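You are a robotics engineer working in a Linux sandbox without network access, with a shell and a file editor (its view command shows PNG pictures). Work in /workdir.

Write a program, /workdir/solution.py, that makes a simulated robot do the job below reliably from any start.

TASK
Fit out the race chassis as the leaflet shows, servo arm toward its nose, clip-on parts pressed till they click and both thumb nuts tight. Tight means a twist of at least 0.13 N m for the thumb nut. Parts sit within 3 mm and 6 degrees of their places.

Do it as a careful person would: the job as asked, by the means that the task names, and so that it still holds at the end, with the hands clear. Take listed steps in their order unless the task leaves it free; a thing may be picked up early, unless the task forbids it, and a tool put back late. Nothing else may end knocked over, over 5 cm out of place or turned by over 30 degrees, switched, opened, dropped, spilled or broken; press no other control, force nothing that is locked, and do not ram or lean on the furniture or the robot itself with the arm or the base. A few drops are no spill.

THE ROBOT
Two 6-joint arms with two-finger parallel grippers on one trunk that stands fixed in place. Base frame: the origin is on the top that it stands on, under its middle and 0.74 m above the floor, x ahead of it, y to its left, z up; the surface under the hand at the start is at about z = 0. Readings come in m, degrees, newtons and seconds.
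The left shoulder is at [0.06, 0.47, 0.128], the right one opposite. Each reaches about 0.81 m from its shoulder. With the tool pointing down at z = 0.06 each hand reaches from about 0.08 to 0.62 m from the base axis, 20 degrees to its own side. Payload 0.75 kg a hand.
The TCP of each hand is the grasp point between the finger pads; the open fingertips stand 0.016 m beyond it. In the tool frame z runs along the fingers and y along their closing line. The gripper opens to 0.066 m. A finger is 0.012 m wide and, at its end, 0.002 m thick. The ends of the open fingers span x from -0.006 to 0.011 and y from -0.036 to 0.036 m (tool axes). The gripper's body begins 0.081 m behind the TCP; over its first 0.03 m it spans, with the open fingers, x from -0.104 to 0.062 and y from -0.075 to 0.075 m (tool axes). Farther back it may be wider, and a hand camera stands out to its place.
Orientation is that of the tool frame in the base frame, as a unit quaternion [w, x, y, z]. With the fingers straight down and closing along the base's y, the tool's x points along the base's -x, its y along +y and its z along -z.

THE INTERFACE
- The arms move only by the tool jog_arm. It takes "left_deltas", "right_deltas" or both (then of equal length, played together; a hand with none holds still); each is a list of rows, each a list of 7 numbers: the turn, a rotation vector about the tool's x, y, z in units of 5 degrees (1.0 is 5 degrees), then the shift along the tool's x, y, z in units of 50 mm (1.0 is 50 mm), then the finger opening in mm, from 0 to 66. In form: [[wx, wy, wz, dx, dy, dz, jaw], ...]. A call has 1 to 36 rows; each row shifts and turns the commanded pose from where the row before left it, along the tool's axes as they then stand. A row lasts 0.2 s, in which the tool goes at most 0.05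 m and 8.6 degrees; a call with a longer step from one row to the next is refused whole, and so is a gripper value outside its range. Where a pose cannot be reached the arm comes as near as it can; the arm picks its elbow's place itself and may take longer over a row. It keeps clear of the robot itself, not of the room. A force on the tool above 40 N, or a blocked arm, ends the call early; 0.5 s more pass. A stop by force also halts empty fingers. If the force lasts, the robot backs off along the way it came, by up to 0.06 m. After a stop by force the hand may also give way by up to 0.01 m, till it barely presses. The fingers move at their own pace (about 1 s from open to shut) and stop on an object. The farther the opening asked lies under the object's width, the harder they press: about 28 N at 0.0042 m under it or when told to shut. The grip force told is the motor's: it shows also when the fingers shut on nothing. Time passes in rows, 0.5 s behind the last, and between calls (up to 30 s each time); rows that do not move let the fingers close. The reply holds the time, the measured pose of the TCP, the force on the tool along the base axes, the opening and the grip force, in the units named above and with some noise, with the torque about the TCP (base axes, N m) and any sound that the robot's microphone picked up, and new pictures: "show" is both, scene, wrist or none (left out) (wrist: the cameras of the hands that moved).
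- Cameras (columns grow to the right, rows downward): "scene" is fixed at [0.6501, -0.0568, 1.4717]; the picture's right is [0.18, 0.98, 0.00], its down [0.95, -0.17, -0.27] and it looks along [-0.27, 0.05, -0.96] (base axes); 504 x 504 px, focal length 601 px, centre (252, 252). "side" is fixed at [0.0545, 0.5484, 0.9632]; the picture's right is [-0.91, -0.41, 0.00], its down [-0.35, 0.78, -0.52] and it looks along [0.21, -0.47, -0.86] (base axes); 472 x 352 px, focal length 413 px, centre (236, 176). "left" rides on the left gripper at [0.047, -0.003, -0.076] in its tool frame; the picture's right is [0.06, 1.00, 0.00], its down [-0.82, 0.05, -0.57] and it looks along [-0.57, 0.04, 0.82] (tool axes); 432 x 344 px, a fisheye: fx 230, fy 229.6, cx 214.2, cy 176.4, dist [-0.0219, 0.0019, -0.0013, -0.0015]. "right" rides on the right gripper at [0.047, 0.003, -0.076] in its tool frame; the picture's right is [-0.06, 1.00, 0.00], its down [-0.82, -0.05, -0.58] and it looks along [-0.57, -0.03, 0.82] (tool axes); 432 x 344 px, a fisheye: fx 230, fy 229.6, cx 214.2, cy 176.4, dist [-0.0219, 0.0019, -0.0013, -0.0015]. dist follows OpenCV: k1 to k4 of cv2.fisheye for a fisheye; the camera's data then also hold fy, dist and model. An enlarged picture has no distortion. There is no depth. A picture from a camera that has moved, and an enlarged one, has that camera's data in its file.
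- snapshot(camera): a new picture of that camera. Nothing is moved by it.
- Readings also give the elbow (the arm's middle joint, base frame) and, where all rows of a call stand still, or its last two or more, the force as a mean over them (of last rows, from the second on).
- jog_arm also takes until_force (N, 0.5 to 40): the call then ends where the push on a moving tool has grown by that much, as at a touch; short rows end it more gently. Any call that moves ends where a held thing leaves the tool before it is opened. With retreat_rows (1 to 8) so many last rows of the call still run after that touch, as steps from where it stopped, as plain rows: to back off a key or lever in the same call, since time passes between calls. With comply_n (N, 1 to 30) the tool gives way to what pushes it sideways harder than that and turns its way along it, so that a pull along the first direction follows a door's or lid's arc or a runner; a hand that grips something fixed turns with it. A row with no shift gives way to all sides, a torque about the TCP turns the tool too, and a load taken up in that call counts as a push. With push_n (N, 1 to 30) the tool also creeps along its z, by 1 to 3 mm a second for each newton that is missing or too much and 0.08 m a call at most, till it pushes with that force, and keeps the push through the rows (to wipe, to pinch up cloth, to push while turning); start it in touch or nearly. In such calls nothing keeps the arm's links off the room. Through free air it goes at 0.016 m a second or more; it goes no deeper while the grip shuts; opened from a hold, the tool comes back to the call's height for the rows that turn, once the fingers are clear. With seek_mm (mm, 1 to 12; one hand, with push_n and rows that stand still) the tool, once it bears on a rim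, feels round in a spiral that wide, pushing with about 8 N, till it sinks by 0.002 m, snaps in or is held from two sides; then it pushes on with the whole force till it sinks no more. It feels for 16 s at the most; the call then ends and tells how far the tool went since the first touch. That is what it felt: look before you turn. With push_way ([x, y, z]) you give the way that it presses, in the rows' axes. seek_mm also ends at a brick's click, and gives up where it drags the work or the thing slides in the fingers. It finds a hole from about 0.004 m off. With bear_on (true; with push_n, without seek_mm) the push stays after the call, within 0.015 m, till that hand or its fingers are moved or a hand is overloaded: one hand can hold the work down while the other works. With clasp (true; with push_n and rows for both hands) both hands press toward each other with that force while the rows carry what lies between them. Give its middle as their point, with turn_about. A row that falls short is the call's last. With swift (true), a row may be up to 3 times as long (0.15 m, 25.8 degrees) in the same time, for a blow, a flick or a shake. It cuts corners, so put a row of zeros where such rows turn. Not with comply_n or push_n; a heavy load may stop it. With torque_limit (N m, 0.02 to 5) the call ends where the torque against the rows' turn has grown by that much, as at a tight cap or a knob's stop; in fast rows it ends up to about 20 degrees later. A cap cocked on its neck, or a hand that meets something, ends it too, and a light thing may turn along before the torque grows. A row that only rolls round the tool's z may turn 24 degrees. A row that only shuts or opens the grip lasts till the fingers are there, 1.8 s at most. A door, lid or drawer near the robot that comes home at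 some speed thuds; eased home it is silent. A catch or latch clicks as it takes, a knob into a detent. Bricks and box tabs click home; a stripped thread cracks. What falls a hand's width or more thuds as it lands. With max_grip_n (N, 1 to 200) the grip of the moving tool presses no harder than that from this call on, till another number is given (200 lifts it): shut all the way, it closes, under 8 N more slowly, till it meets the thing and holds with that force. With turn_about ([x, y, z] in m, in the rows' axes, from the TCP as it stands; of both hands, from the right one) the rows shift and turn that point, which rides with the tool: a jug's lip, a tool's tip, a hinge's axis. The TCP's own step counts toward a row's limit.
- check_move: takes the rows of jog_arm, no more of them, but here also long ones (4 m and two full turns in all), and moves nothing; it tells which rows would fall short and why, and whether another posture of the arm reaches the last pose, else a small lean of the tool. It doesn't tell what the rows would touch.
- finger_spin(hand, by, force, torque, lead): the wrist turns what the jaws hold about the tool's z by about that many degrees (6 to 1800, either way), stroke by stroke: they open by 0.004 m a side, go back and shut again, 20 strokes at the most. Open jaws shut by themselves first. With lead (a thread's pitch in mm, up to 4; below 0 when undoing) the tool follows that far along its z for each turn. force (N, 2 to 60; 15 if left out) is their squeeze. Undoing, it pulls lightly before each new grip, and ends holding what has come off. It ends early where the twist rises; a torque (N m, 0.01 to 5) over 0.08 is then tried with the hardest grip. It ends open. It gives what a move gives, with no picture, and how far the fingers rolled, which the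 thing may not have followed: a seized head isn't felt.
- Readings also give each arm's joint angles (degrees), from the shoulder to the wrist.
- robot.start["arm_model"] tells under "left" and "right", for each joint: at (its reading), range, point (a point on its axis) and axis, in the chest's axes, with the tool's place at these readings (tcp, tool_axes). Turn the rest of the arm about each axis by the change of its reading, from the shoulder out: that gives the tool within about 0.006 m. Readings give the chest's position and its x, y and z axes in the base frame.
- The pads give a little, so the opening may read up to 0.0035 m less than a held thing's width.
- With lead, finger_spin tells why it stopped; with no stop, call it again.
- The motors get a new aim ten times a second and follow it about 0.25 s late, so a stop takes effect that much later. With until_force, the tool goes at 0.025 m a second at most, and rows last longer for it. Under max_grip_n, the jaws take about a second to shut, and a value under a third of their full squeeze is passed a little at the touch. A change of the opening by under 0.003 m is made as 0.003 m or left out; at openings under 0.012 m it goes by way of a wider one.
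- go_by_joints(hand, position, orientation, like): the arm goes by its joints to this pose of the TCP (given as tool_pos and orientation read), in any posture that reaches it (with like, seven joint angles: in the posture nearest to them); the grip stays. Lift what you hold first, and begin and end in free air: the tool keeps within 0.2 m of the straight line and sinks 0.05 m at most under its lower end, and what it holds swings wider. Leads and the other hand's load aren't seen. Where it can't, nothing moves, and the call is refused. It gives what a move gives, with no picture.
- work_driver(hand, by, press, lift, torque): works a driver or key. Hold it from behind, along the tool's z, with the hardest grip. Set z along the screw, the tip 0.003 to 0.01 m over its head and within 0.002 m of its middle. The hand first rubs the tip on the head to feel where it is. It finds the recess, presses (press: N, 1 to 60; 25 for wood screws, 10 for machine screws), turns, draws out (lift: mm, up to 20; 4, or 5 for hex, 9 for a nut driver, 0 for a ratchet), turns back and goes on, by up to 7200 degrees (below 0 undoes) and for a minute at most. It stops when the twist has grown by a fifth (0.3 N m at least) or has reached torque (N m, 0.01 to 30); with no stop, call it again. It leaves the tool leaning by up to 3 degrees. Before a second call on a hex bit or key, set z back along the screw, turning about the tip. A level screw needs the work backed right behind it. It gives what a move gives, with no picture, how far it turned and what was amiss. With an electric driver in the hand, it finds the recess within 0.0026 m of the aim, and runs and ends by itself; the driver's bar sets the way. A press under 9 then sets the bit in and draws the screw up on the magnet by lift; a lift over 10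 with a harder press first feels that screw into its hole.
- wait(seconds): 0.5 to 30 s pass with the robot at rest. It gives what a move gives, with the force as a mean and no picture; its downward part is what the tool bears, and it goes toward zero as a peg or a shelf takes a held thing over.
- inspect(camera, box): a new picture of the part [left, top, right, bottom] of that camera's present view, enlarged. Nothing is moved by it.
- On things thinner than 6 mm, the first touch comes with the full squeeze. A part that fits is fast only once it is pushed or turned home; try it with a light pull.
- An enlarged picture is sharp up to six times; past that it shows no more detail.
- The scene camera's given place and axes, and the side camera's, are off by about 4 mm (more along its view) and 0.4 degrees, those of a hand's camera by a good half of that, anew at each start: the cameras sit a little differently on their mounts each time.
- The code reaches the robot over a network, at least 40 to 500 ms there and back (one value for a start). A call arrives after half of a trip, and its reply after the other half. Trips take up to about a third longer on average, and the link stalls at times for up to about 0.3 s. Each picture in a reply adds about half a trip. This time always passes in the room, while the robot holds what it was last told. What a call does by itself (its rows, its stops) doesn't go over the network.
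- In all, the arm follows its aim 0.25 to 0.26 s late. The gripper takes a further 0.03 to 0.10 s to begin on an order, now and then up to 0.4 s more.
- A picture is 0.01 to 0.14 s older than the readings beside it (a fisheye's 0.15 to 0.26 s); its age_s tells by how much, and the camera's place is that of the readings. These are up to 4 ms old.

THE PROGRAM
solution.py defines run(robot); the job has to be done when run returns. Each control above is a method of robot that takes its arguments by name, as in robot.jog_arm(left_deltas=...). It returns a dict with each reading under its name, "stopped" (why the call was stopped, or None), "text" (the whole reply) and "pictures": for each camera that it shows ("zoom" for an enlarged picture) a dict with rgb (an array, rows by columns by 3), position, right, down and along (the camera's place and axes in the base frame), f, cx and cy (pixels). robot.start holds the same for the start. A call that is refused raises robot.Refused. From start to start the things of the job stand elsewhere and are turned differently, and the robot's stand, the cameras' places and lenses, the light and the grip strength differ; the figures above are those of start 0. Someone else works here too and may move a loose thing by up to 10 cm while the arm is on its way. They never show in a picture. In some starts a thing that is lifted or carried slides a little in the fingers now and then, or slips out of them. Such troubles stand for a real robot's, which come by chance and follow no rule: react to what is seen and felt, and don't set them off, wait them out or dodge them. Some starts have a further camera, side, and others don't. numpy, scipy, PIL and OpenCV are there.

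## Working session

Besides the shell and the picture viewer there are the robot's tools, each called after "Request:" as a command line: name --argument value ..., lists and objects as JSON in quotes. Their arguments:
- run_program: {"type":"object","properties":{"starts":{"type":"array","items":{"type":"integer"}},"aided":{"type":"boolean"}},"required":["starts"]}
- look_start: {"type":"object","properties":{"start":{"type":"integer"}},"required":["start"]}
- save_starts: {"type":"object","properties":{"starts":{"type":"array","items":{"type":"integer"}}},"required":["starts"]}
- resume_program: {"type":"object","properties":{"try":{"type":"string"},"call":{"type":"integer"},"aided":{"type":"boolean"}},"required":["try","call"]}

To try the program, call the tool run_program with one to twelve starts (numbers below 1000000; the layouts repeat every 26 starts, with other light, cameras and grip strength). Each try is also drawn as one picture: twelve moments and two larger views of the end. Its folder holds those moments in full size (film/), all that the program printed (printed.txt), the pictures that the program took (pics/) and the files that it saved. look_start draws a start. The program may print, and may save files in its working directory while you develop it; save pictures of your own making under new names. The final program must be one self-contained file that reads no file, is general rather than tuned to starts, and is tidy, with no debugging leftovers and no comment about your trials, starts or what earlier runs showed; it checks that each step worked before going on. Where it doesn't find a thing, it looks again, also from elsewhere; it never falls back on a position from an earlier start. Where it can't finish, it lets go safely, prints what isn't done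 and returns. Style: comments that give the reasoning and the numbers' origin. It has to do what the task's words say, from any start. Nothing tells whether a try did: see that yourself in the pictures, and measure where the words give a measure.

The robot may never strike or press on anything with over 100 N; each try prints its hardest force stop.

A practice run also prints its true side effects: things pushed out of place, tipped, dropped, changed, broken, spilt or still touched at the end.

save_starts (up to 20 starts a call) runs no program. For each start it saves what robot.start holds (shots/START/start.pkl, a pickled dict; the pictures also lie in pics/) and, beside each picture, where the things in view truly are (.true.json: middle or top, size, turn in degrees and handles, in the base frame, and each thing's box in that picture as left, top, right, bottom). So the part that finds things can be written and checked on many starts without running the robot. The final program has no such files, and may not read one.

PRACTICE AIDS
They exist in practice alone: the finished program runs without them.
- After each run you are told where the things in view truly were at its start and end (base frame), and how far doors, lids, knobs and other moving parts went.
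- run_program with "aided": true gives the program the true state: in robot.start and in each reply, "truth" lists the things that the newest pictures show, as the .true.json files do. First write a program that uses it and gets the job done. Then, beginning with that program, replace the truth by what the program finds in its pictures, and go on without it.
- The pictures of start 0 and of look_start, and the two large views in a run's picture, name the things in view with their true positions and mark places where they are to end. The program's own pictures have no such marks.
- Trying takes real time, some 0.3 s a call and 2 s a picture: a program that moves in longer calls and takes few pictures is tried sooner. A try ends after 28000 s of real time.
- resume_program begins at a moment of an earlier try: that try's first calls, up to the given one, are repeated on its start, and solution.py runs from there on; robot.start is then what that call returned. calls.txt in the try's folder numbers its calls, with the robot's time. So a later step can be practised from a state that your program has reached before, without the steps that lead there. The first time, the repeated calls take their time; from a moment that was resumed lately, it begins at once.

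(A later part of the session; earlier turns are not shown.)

```bash
cd /workdir && ls && wc -l src/*.py && cat build.py && ls runs | tail -20
```

```text
armfit.py
base0.py
build.py
ch0.pkl
ch1.pkl
ch2.pkl
data.py
dev.py
ed.py
fit_chassis.py
fit_parts.py
lg.sh
mkresume.py
p1.py
parts0.pkl
pics
plot.py
rec.py
replay.py
rl.py
runs
shots
showlog.py
solution.py
src
start0
states
sv.py
t1.py
t10.py
t11.py
t12.py
t13.py
t14.py
t15.py
t16.py
t17.py
t18.py
t19.py
t2.py
t20.py
t21.py
t22.py
t23.py
t24.py
t25.py
t26.py
t27.py
t3.py
t4.py
t5.py
t6.py
t7.py
t8.py
t9.py
t_nut.py
t_plan.py
tools.py
wing.pkl
x1.py
x2.py
x3.py
x4.py
x5.py
x6.py
x7.py
x8.py
    74 src/a_geometry.py
   155 src/b_shapes.py
   185 src/c_models.py
   252 src/d_vision.py
   139 src/e_spotting.py
   334 src/f_arm.py
    45 src/g_calibration.py
   156 src/h_parts.py
   167 src/i_planning.py
   364 src/j_bench.py
   486 src/k_job.py
  2357 total
"""build.py [extras..] -> solution.py ; without extras the DEBUG lines are stripped (the final program)."""
import sys,glob
def build(extra=None):
    s='\n\n\n'.join(open(f).read().strip('\n') for f in sorted(glob.glob('/workdir/src/*.py')))+'\n'
    if not extra: s=''.join(l for l in s.splitlines(True) if '# DEBUG' not in l).replace('\n\n\n    #','\n\n    #')
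    for f in extra or []: s+='\n\n'+open(f).read()
    open('/workdir/solution.py','w').write(s)
if __name__=='__main__': build(sys.argv[1:])
026_start37
026_start38
026_start40
026_start50
027_start18
027_start28
028_start27
028_start28
028_start30
028_start31
028_start36
028_start37
029_start37
030_start27
030_start28
030_start30
030_start31
030_start36
030_start37
031_start27
```

```bash
cd /workdir && sed -n 1,420p src/k_job.py
```

```text
# ----------------------------------------------------------------------------
# The job
# ----------------------------------------------------------------------------

# The wrist turns from -STROKE to STROKE with a nut, which is one call; the fingers pass the
# nut at this opening.
STROKE, NUT_OPENING = 145.0, 27.0
# A nut is tight from 0.13 N m on, and the pads slip on it at about 0.2 N m.
TWIST = 0.15
# The pads' friction holds a push of this share of the squeeze.
HOLDING = 0.56
# A firm squeeze would shoot a part away if a frail grip lost it.
FRAIL_SQUEEZE = 8
# Where a part catches, further tries go this far aside (tool axes); the camera judges x worst.
ASIDES = [(0, 0), (0.9, 0), (-0.9, 0), (0, 1), (0, -1), (1.7, 0), (-1.7, 0)]


class Load:
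    """A part between the fingers, and its pose T in the tool's frame."""

    def __init__(self, arm, part, T, width, frail):
        self.arm, self.part, self.width, self.frail = arm, part, width, frail
        self.T = self.expected = T

    @property
    def is_held(self):
        return self.arm.width > max(self.width - 7, 0.6)

    def thing(self):
        return self.part.shape, self.arm.tool @ self.T

    def fit_to(self, picture, others):
        """Fits the part to a picture whose camera is posed in the tool's frame.

        One picture tells the distance badly, so the pose that is expected from the pick counts
        for much, unless the part has clearly slid along the pads or turned between them.
        """
        shape = self.part.shape
        best = steady = fit(shape, self.expected, [picture], 12, (1.2, 2, 1.5, 0.6, 0.7, 0.6), others)
        poses = [nudge(self.T, np.r_[0, pitch, 0, 0, 0, 0], PAD) @ turn(Z * spin)
                 for pitch in steps(24, min(8, 130 / shape.radius)) for spin in self.part.spins]
        found = search(shape, poses, grid(steps(10, 1), [0], steps(13, 1)), [picture], 0.6, others, keep=3)
        for T in [self.T] + [T for _, T in found]:
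            slid = fit(shape, T, [picture], 12, (1.2, 5, 1.2, 3, 0.7, 3), others)
            if slid.support > max(steady.support + 0.04, best.support):
                best, self.expected = slid, slid.T
        self.T = best.T
        return best


def misfit(part, T, seat):
    """How far a part is off its seat: sideways and upward (mm), and its turn (degrees)."""
    error = gap(inv(seat) @ T, pose(), part.shape.middle)
    # Any turn about its own axis is right for what is round.
    counts = {'nut': (1, 1, 0), 'motor': (0, 1, 1)}.get(part.name, 1)
    return length(error[3:5]), error[5], length(error[:3] * counts)


def has_entered(part, T, seat):
    """Whether a part is past what it could catch on, so that a push would take it home."""
    sideways, upward, turned = misfit(part, T, seat)
    return sideways < 4 and turned < 8 and -5 < upward - part.rest < 0.6 * (part.entry - part.rest)


class Job(Bench):
    def __init__(self, robot):
        super().__init__(robot)
        self.load, self.doubts, self.troubles = None, [], (Trouble, Stopped, robot.Refused)

    # Planning

    def route_of(self, part):
        """Parts are laid aside between the pole and the jig, where both hands reach the table."""
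        x, others = (self.chassis[0, 3] - 132 + 55) / 2, self.objects(part)[1:] + self.boards
        spots = [(x, 0), (x + 10, 100), (x + 10, -100), (x + 25, 200), (x + 25, -200)]
        free = [spot for spot in spots if all(
            shape.distance(apply(inv(T), [(*spot, 6)]))[0] > part.shape.radius + 8 for shape, T in others)]
        return Route(self.arms, part, self.obstacles(part), self.chassis, free or spots)

    def plan(self, route, failed):
        """The next move of a part; failed: the grasps that have gone wrong."""
        part = route.part
        # Heights are seen to 2 mm only, but the part shows where the ground under it is.
        ground = clearance(apply(part.T, part.shape.corners), [(TABLE, pose())] + self.boards)
        source = Station(part, part.T, self.obstacles(part, ground if abs(ground) < 4 else 0))
        dislikes = sum(3.0 * (np.linalg.norm(part.grasps[:, :3, :3] - part.grasps[k, :3, :3], axis=(1, 2)) < 0.5)
                       for k in failed)
        move = route.first_move(source, dislikes)
        if move.arm is None:
            raise Trouble('there is no way to take it')
        self.note('plan', part.name, move.arm.name, 'stage %.0f' % tilt_of(move.target.T) if move.target.seat is None else 'seat', move.cost, 'lean', part.leans[move.grasp], 'pad', apply(part.grasps[move.grasp], PAD), 'w', part.widths[move.grasp], 'ground', ground, 'tilts', 180 - tilt_of(move.source.tools[move.grasp]), 180 - tilt_of(move.target.tools[move.grasp]))  # DEBUG
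        return move

    # Taking

    def check_place(self, arm, part):
        """Looks once more from just before the grasp, where the camera errs as the fingers do."""
        shape, point = part.shape, apply(part.T, part.shape.middle)
        picture = arm.zoom(point, 2 * shape.radius + 30)
        others = self.near(point, part) + [fingers_of(arm)]
        found = search(shape, [part.T], grid(steps(7, 0.7), steps(7, 0.7), [0]), [picture], 0.6, others)
        seen = max((fit(shape, T, [picture], 12, (1.5, 1.5, 1.5, 2, 2, 0.8), others)
                    for T in [part.T, found[0][1]]), key=lambda f: f.support)
        self.note('hover', seen.support, gap(seen.T, part.T, shape.middle))  # DEBUG
        self.show([picture], shape, seen.T)  # DEBUG
        if seen.support < part.clear:
            raise Trouble("it isn't where it was")
        part.is_at(seen.T)

    def look_in_hand(self):
        load = self.load
        arm, part = load.arm, load.part
        if not load.is_held:
            raise Trouble('it has slipped out')
        point = apply(arm.tool @ load.T, part.shape.middle)
        picture = arm.zoom(point, 2 * part.shape.radius + 22)
        picture.frame = arm.mount
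        others = [(shape, inv(arm.tool) @ T) for shape, T in self.near(point, part) + [fingers_of(arm)]]
        before, expected = load.T, load.expected  # DEBUG
        seen = load.fit_to(picture, others)
        self.note('in hand', seen.support, gap(seen.T, before, part.shape.middle), 'SLID' if load.expected is not expected else '', round(arm.width, 1))  # DEBUG
        self.show([picture], part.shape, seen.T, others)  # DEBUG
        self.keep('hand', part.name, before, expected, picture, arm.width, seen.T)  # DEBUG
        if seen.support < 0.7 * part.clear:
            raise Trouble("it isn't seen between the fingers")

    def way_out(self):
        """How far the load has to be drawn aside from under something, before it can go up."""
        load = self.load
        points = np.r_[apply(load.T, load.part.shape.point[::3]), hand_points(load.width)]
        points, things = apply(load.arm.tool, points), self.objects(load.part)
        least = min(clearance(points, things), 0) - 1

        def is_free(start, end):
            way = np.linspace(start, end, math.ceil(length(end - start) / 2.5) + 1)
            return all(clearance(points + step, things) > least for step in way)

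        for distance in range(0, 91, 15):
            for heading in HEADINGS[:1 + 11 * (distance > 0)]:
                aside = heading[:3, 0] * distance + 4 * Z
                if is_free(4 * Z, aside) and is_free(aside, aside + 100 * Z):
                    # The margin makes up for the 1 mm that was allowed for.
                    return heading[:3, 0] * (distance + 6) * (distance > 0)
        return np.zeros(3)

    def pick(self, part, move):
        arm, grasp, width = self.use(move.arm), part.grasps[move.grasp], part.widths[move.grasp]
        arm.travel(arm.raised(part.T @ grasp @ shift(z=-BACK_OFF), 0), OPEN)
        self.check_place(arm, part)
        tool = part.T @ grasp
        # The aim is put right while the fingertips are still 3 mm short of the part.
        depth = apply(inv(tool) @ part.T, part.shape.corners)[:, 2].min() - TIP[2]
        over = tool @ shift(z=max(depth - 3, -20))
        arm.glide(over, pace=8, jaw=move.source.known[arm, move.grasp][1])
        arm.settle(over, within=1)
        arm.glide(tool @ shift(z=-1), pace=4, free=False)
        arm.settle(tool, tries=3)
        self.note('at grasp', gap(arm.tool, tool, TIP))  # DEBUG
        if length(gap(arm.tool, tool, TIP)[3:]) > 3.5:
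            raise Trouble("the fingers don't get round it")
        frail = part.frail[move.grasp]
        if frail:
            room = apply(tool, hand_points(arm.jaw))[:, 2].min() - apply(part.T, part.shape.corners)[:, 2].min()
            arm.press(shift(z=-room - 0.5) @ tool, 1.5, TIP)
            self.note('grounded', room, gap(arm.tool, tool, TIP))  # DEBUG
        arm.ease()
        reached = arm.tool
        arm.set_jaw(0, FRAIL_SQUEEZE if frail else 200)
        self.note('width', arm.width, width, arm.reply[arm.name + '_grip_force'])  # DEBUG
        if not max(width - 4.5, 0.6) < arm.width < width + 4:
            raise Trouble('the fingers missed it')
        # The pads square the part up; only its place along them and its lean stay as they were.
        off = gap(inv(reached) @ part.T, inv(grasp), apply(grasp, PAD))
        self.load = Load(arm, part, nudge(inv(grasp), off * (0, 1, 0, 1, 0, 1), PAD), width, frail)
        part.T = None
        aside = self.way_out()
        if aside.any():
            self.note('way out', aside)  # DEBUG
            arm.lift(4)
            arm.glide(shift(*aside) @ arm.tool, pace=4, free=False)
        arm.lift(30)
        self.look_in_hand()

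    # Leaving

    def carrying_height(self, T):
        """A frail grip may well lose its load, so that goes as low as the things round it allow."""
        load = self.load
        points = np.r_[apply(load.T, load.part.shape.corners), hand_points(load.width)]
        for height in (45, 75, 110) if load.frail else ():
            if all(clearance(apply(load.arm.place(q), points), self.obstacles(load.part)) > 8
                   for q in load.arm.sweep(T, height)):
                return height
        return TRAVEL_HEIGHT

    def carry(self, route, target):
        """Takes the load to just above a station; to another one, if it slides too far for that."""
        load = self.load
        for _ in range(4):
            target, before = route.destination(load, target), load.T
            height = 15 if target.seat is None else load.part.entry + 10
            tool = load.arm.raised(shift(z=height) @ target.T @ inv(load.T), 0)
            load.arm.travel(tool, height=self.carrying_height(tool))
            self.look_in_hand()
            if load.part.shape.apart(load.T, before) < 2.5 or route.destination(load, target) is target:
                break
        return target

    def let_go(self, play):
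        load, self.load = self.load, None
        load.part.T, load.part.seen_by = load.arm.tool @ load.T, set()
        load.arm.ease(bearing=True)
        load.arm.set_jaw(load.width + play)
        load.arm.lift(30)

    def set_down(self, station):
        load, T = self.load, station.T
        arm, held = load.arm, load.T
        arm.glide(shift(z=5) @ T @ inv(held), pace=4)
        arm.settle(shift(z=4) @ T @ inv(held), held[:3, 3], within=1.5, tries=2)
        arm.press(shift(z=-1) @ T @ inv(held), 0.5 if load.frail else 3, held[:3, 3])
        self.note('set down', gap(arm.tool @ held, T))  # DEBUG
        self.let_go(14)
        load.part.T = station.rests

    @property
    def clicked(self):
        """A clip snaps as it takes, and pops if it is pulled off again."""
        return self.sounds[-1:] == ['snap']

    def hover(self, seat, aside):
        """Brings the load to just above its seat, judging both afresh as it comes down."""
        load = self.load
        arm, part = load.arm, load.part
        for height in (part.entry + 5, part.entry + 1.5):
            if height < part.entry + 2:
                self.look_in_hand()
            self.look_at_chassis(arm, part, [load.thing()])
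            tool = self.chassis @ seat @ shift(z=height) @ inv(load.T) @ shift(*aside)
            arm.glide(tool, pace=3)
            arm.settle(tool, load.T[:3, 3])
            self.note('over seat', gap(arm.tool @ load.T, self.chassis @ seat))  # DEBUG

    def insert(self, seat):
        """Lowers the load onto its seat and presses it in; lifts it and tries anew if it catches."""
        load = self.load
        arm, part = load.arm, load.part
        for aside in ASIDES:
            if not self.clicked:
                self.hover(seat, aside)
            tool = self.chassis @ seat @ shift(z=part.rest) @ inv(load.T) @ shift(*aside)
            for force in part.forces:
                # Going on where the part slides in the fingers would only set them on its host.
                if force < HOLDING * arm.squeeze and arm.tool[2, 3] > tool[2, 3] - 1.5:
                    arm.press(tool, force, load.T[:3, 3])
                    self.note('pressed', force, gap(arm.tool @ load.T, self.chassis @ seat), np.array(arm.reply[arm.name + '_contact_force']), self.sounds)  # DEBUG
                if self.clicked:
                    return
            arm.ease(bearing=True)
            self.look_in_hand()
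            self.look_at_chassis(arm, part, [load.thing()])
            self.note('seated', *misfit(part, arm.tool @ load.T, self.chassis @ seat))  # DEBUG
            if self.clicked or has_entered(part, arm.tool @ load.T, self.chassis @ seat):
                return
            arm.lift(part.entry + 8 - misfit(part, arm.tool @ load.T, self.chassis @ seat)[1])
            self.look_in_hand()
        raise Trouble("it doesn't go onto its seat")

    def press_home(self, part, seat):
        """Presses a clip from above with shut fingers, harder than a grip can; with either hand."""
        rise, overs = part.entry + 4, {}
        top = apply(self.chassis @ seat, (0, 0, part.shape.corners[:, 2].max() + rise))
        for arm in self.arms:
            # The fingertips lie along the chassis, across the heat sink's fins.
            with contextlib.suppress(Stopped):
                overs[arm] = arm.raised(shift(*top) @ upright(90 * arm.side) @ shift(*-TIP), 0, TIP, elbow=52)
        for arm in sorted(overs, key=lambda arm: -tilt_of(overs[arm]) - 6 * (arm is self.active)):
            if self.clicked or tilt_of(overs[arm]) < 155:
                return
            self.use(arm).travel(overs[arm], 0)
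            arm.settle(overs[arm], within=1)
            for force in (6, 12, 17, 21, 25):
                if not self.clicked:
                    arm.press(shift(z=-rise) @ overs[arm], force, TIP)
                    self.note('top press', arm.name, force, gap(arm.tool, shift(z=-rise) @ overs[arm], TIP), np.array(arm.reply[arm.name + '_contact_force']), self.sounds)  # DEBUG
            arm.ease()
            arm.lift(30)
            arm.set_jaw(40)

    def sits(self, part, seat):
        """Whether a part that was let go sits as it should; in doubt it is seen from more sides.

        Part and chassis are seen from the same posture, so that the arm's errors drop out.
        """
        arm, shape, part.T = self.active, part.shape, self.chassis @ seat
        point = apply(part.T, shape.middle)
        for heading in (None, -45, 45):
            if heading is None or self.face(arm, point, 150 + shape.radius, 32, heading):
                self.look_at_chassis(arm, part)
                picture = arm.zoom(point, 2 * shape.radius + 24)
                others = self.near(point, part) + [fingers_of(arm)]
                seen = fit(shape, self.chassis @ seat, [picture], 12, (2, 2, 2, 1.5, 1.5, 1.2), others)
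                sideways, upward, turned = misfit(part, seen.T, self.chassis @ seat)
                self.note('sits', seen.support, sideways, upward, turned)  # DEBUG
                self.show([picture], shape, seen.T, others)  # DEBUG
                if seen.support > part.clear + 0.05 and math.hypot(sideways, upward) < 2.5 and turned < 5:
                    return True
        if not self.look_on_seat(arm, part):
            raise Trouble("it isn't seen on its seat")
        return False

    # The nuts

    def look_at_nut(self, arm, part):
        """The nut's pose on its stud; it is upright there, at any height and spin."""
        stud = self.chassis @ part.seats[0]
        picture = arm.zoom(apply(stud, (0, 0, 8)), 48)
        others = [fingers_of(arm)]
        found = search(part.shape, [stud @ turn(Z * spin) for spin in part.spins],
                       grid(steps(4, 0.7), steps(4, 0.7), np.arange(-1, 8, 0.7)), [picture], 0.35, others)
        seen = fit(part.shape, found[0][1], [picture], 8, (0.3, 0.3, 5, 2, 2, 3), others)
        self.note('nut', seen.support, gap(seen.T, stud))  # DEBUG
        self.show([picture], part.shape, seen.T, others)  # DEBUG
        self.keep('nut', stud, picture, arm.tool, arm.width)  # DEBUG
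        if seen.support < 0.8 * part.clear:
            part.T, part.seat = self.place_of(part), None
            raise Trouble("it isn't on its stud")
        return seen.T

    def grip_nut(self, arm, part):
        """The grip is centred anew for each stroke, or it would drag the chassis along."""
        nut = self.look_at_nut(arm, part)
        tool = arm.standing(apply(nut, (0, 0, 4.5)), -STROKE)
        if arm.tool[2, 3] > tool[2, 3] + 8:
            arm.settle(shift(z=11) @ tool, within=1)
            arm.glide(tool, pace=4, free=False)
        arm.settle(tool, tries=4)
        arm.ease()
        arm.set_jaw(0)
        if abs(arm.width - 18) > 3:
            raise Trouble('the fingers missed it')
        if misfit(part, nut, self.chassis @ part.seat)[1] > part.rest - 0.8:
            # The thread takes a nut only under a light push.
            arm.press(arm.tool, 1.5, TIP)

    def stroke(self, arm):
        """Turns the nut till its twist stops the wrist; returns after how many degrees, if it did."""
        start, stopped_at = arm.tool, None
        try:
            arm.roll(STROKE, torque_limit=TWIST)
        except Stopped as stop:
            if 'torque' not in str(stop):
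                raise
            stopped_at = arm.joints[5] * arm.side + STROKE
        self.note('stroke', stopped_at, gap(arm.tool, start, TIP)[3:], arm.width, arm.reply[arm.name + '_ft_torque'][2])  # DEBUG
        if length(gap(arm.tool, start, TIP)[3:5]) > 3.5 and stopped_at is None:
            raise Trouble('the fingers rolled off it')
        arm.ease()
        arm.set_jaw(NUT_OPENING)
        arm.roll(-STROKE)
        return stopped_at

    def tighten(self, part):
        """Runs a nut down: six turns of 0.8 mm take eight strokes.

        It is tight once the twist stops a stroke right at its start, for the second time.
        """
        stud = apply(self.chassis, part.seat[:3, 3])
        arm = self.use(max(self.arms, key=lambda arm: tilt_of(arm.standing(stud + 10 * Z, 0))
                           + 0.5 * (arm is self.active)))
        arm.travel(arm.standing(stud + 30 * Z, -STROKE), NUT_OPENING)
        self.look_at_chassis(arm, part)
        stops = []
        for _ in range(18):
            self.grip_nut(arm, part)
            stopped_at = self.stroke(arm)
            stops = [] if stopped_at is None else stops + [stopped_at]
            if len(stops) > 1 and stopped_at < 35:
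                return arm.lift(20)
        raise Trouble("it doesn't get tight")

    # One part after the other

    def make_sure_of(self, part, seat):
        """Finishes with a part that lies on its seat. One that stays loose is taken and put on anew."""
        if part.clips and not self.clicked:
            self.press_home(part, seat)
        sits, silent = part.name == 'nut' or self.sits(part, seat), part.clips and not self.clicked
        part.silent_tries += silent
        if sits and not silent:
            part.seat = seat
        elif sits and part.silent_tries > 2 or self.clicked:
            part.seat = seat
            self.doubts.append(f'the {part.name} ' + ('gave no click' if silent else 'clicked, but looks askew'))

    def recover(self, part):
        """Frees the hand: a part that is still held is laid on the table, not dropped."""
        arm, load = self.active, self.load
        if load is not None and load.is_held and not self.clicked:
            with contextlib.suppress(*self.troubles):
                route = self.route_of(part)
                self.set_down(self.carry(route, route.destination(load)))
        if self.load is not None:
            part.T, part.dropped = arm.tool @ load.T, True
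        if part.T is not None:
            part.last_seen = apply(part.T, part.shape.middle)
        self.load = part.T = None
        with contextlib.suppress(*self.troubles):
            arm.ease(bearing=True)
            arm.set_jaw(max(arm.jaw, arm.width + 8))
            arm.lift(30)

    def move_on(self, part, failed):
        """Takes a loose part one leg further; failed collects the grasps that go wrong."""
        if part.T is None:
            self.look_for(part)
            for seat in part.seats:
                if has_entered(part, part.T, self.chassis @ seat):
                    return self.make_sure_of(part, seat)
        route = self.route_of(part)
```

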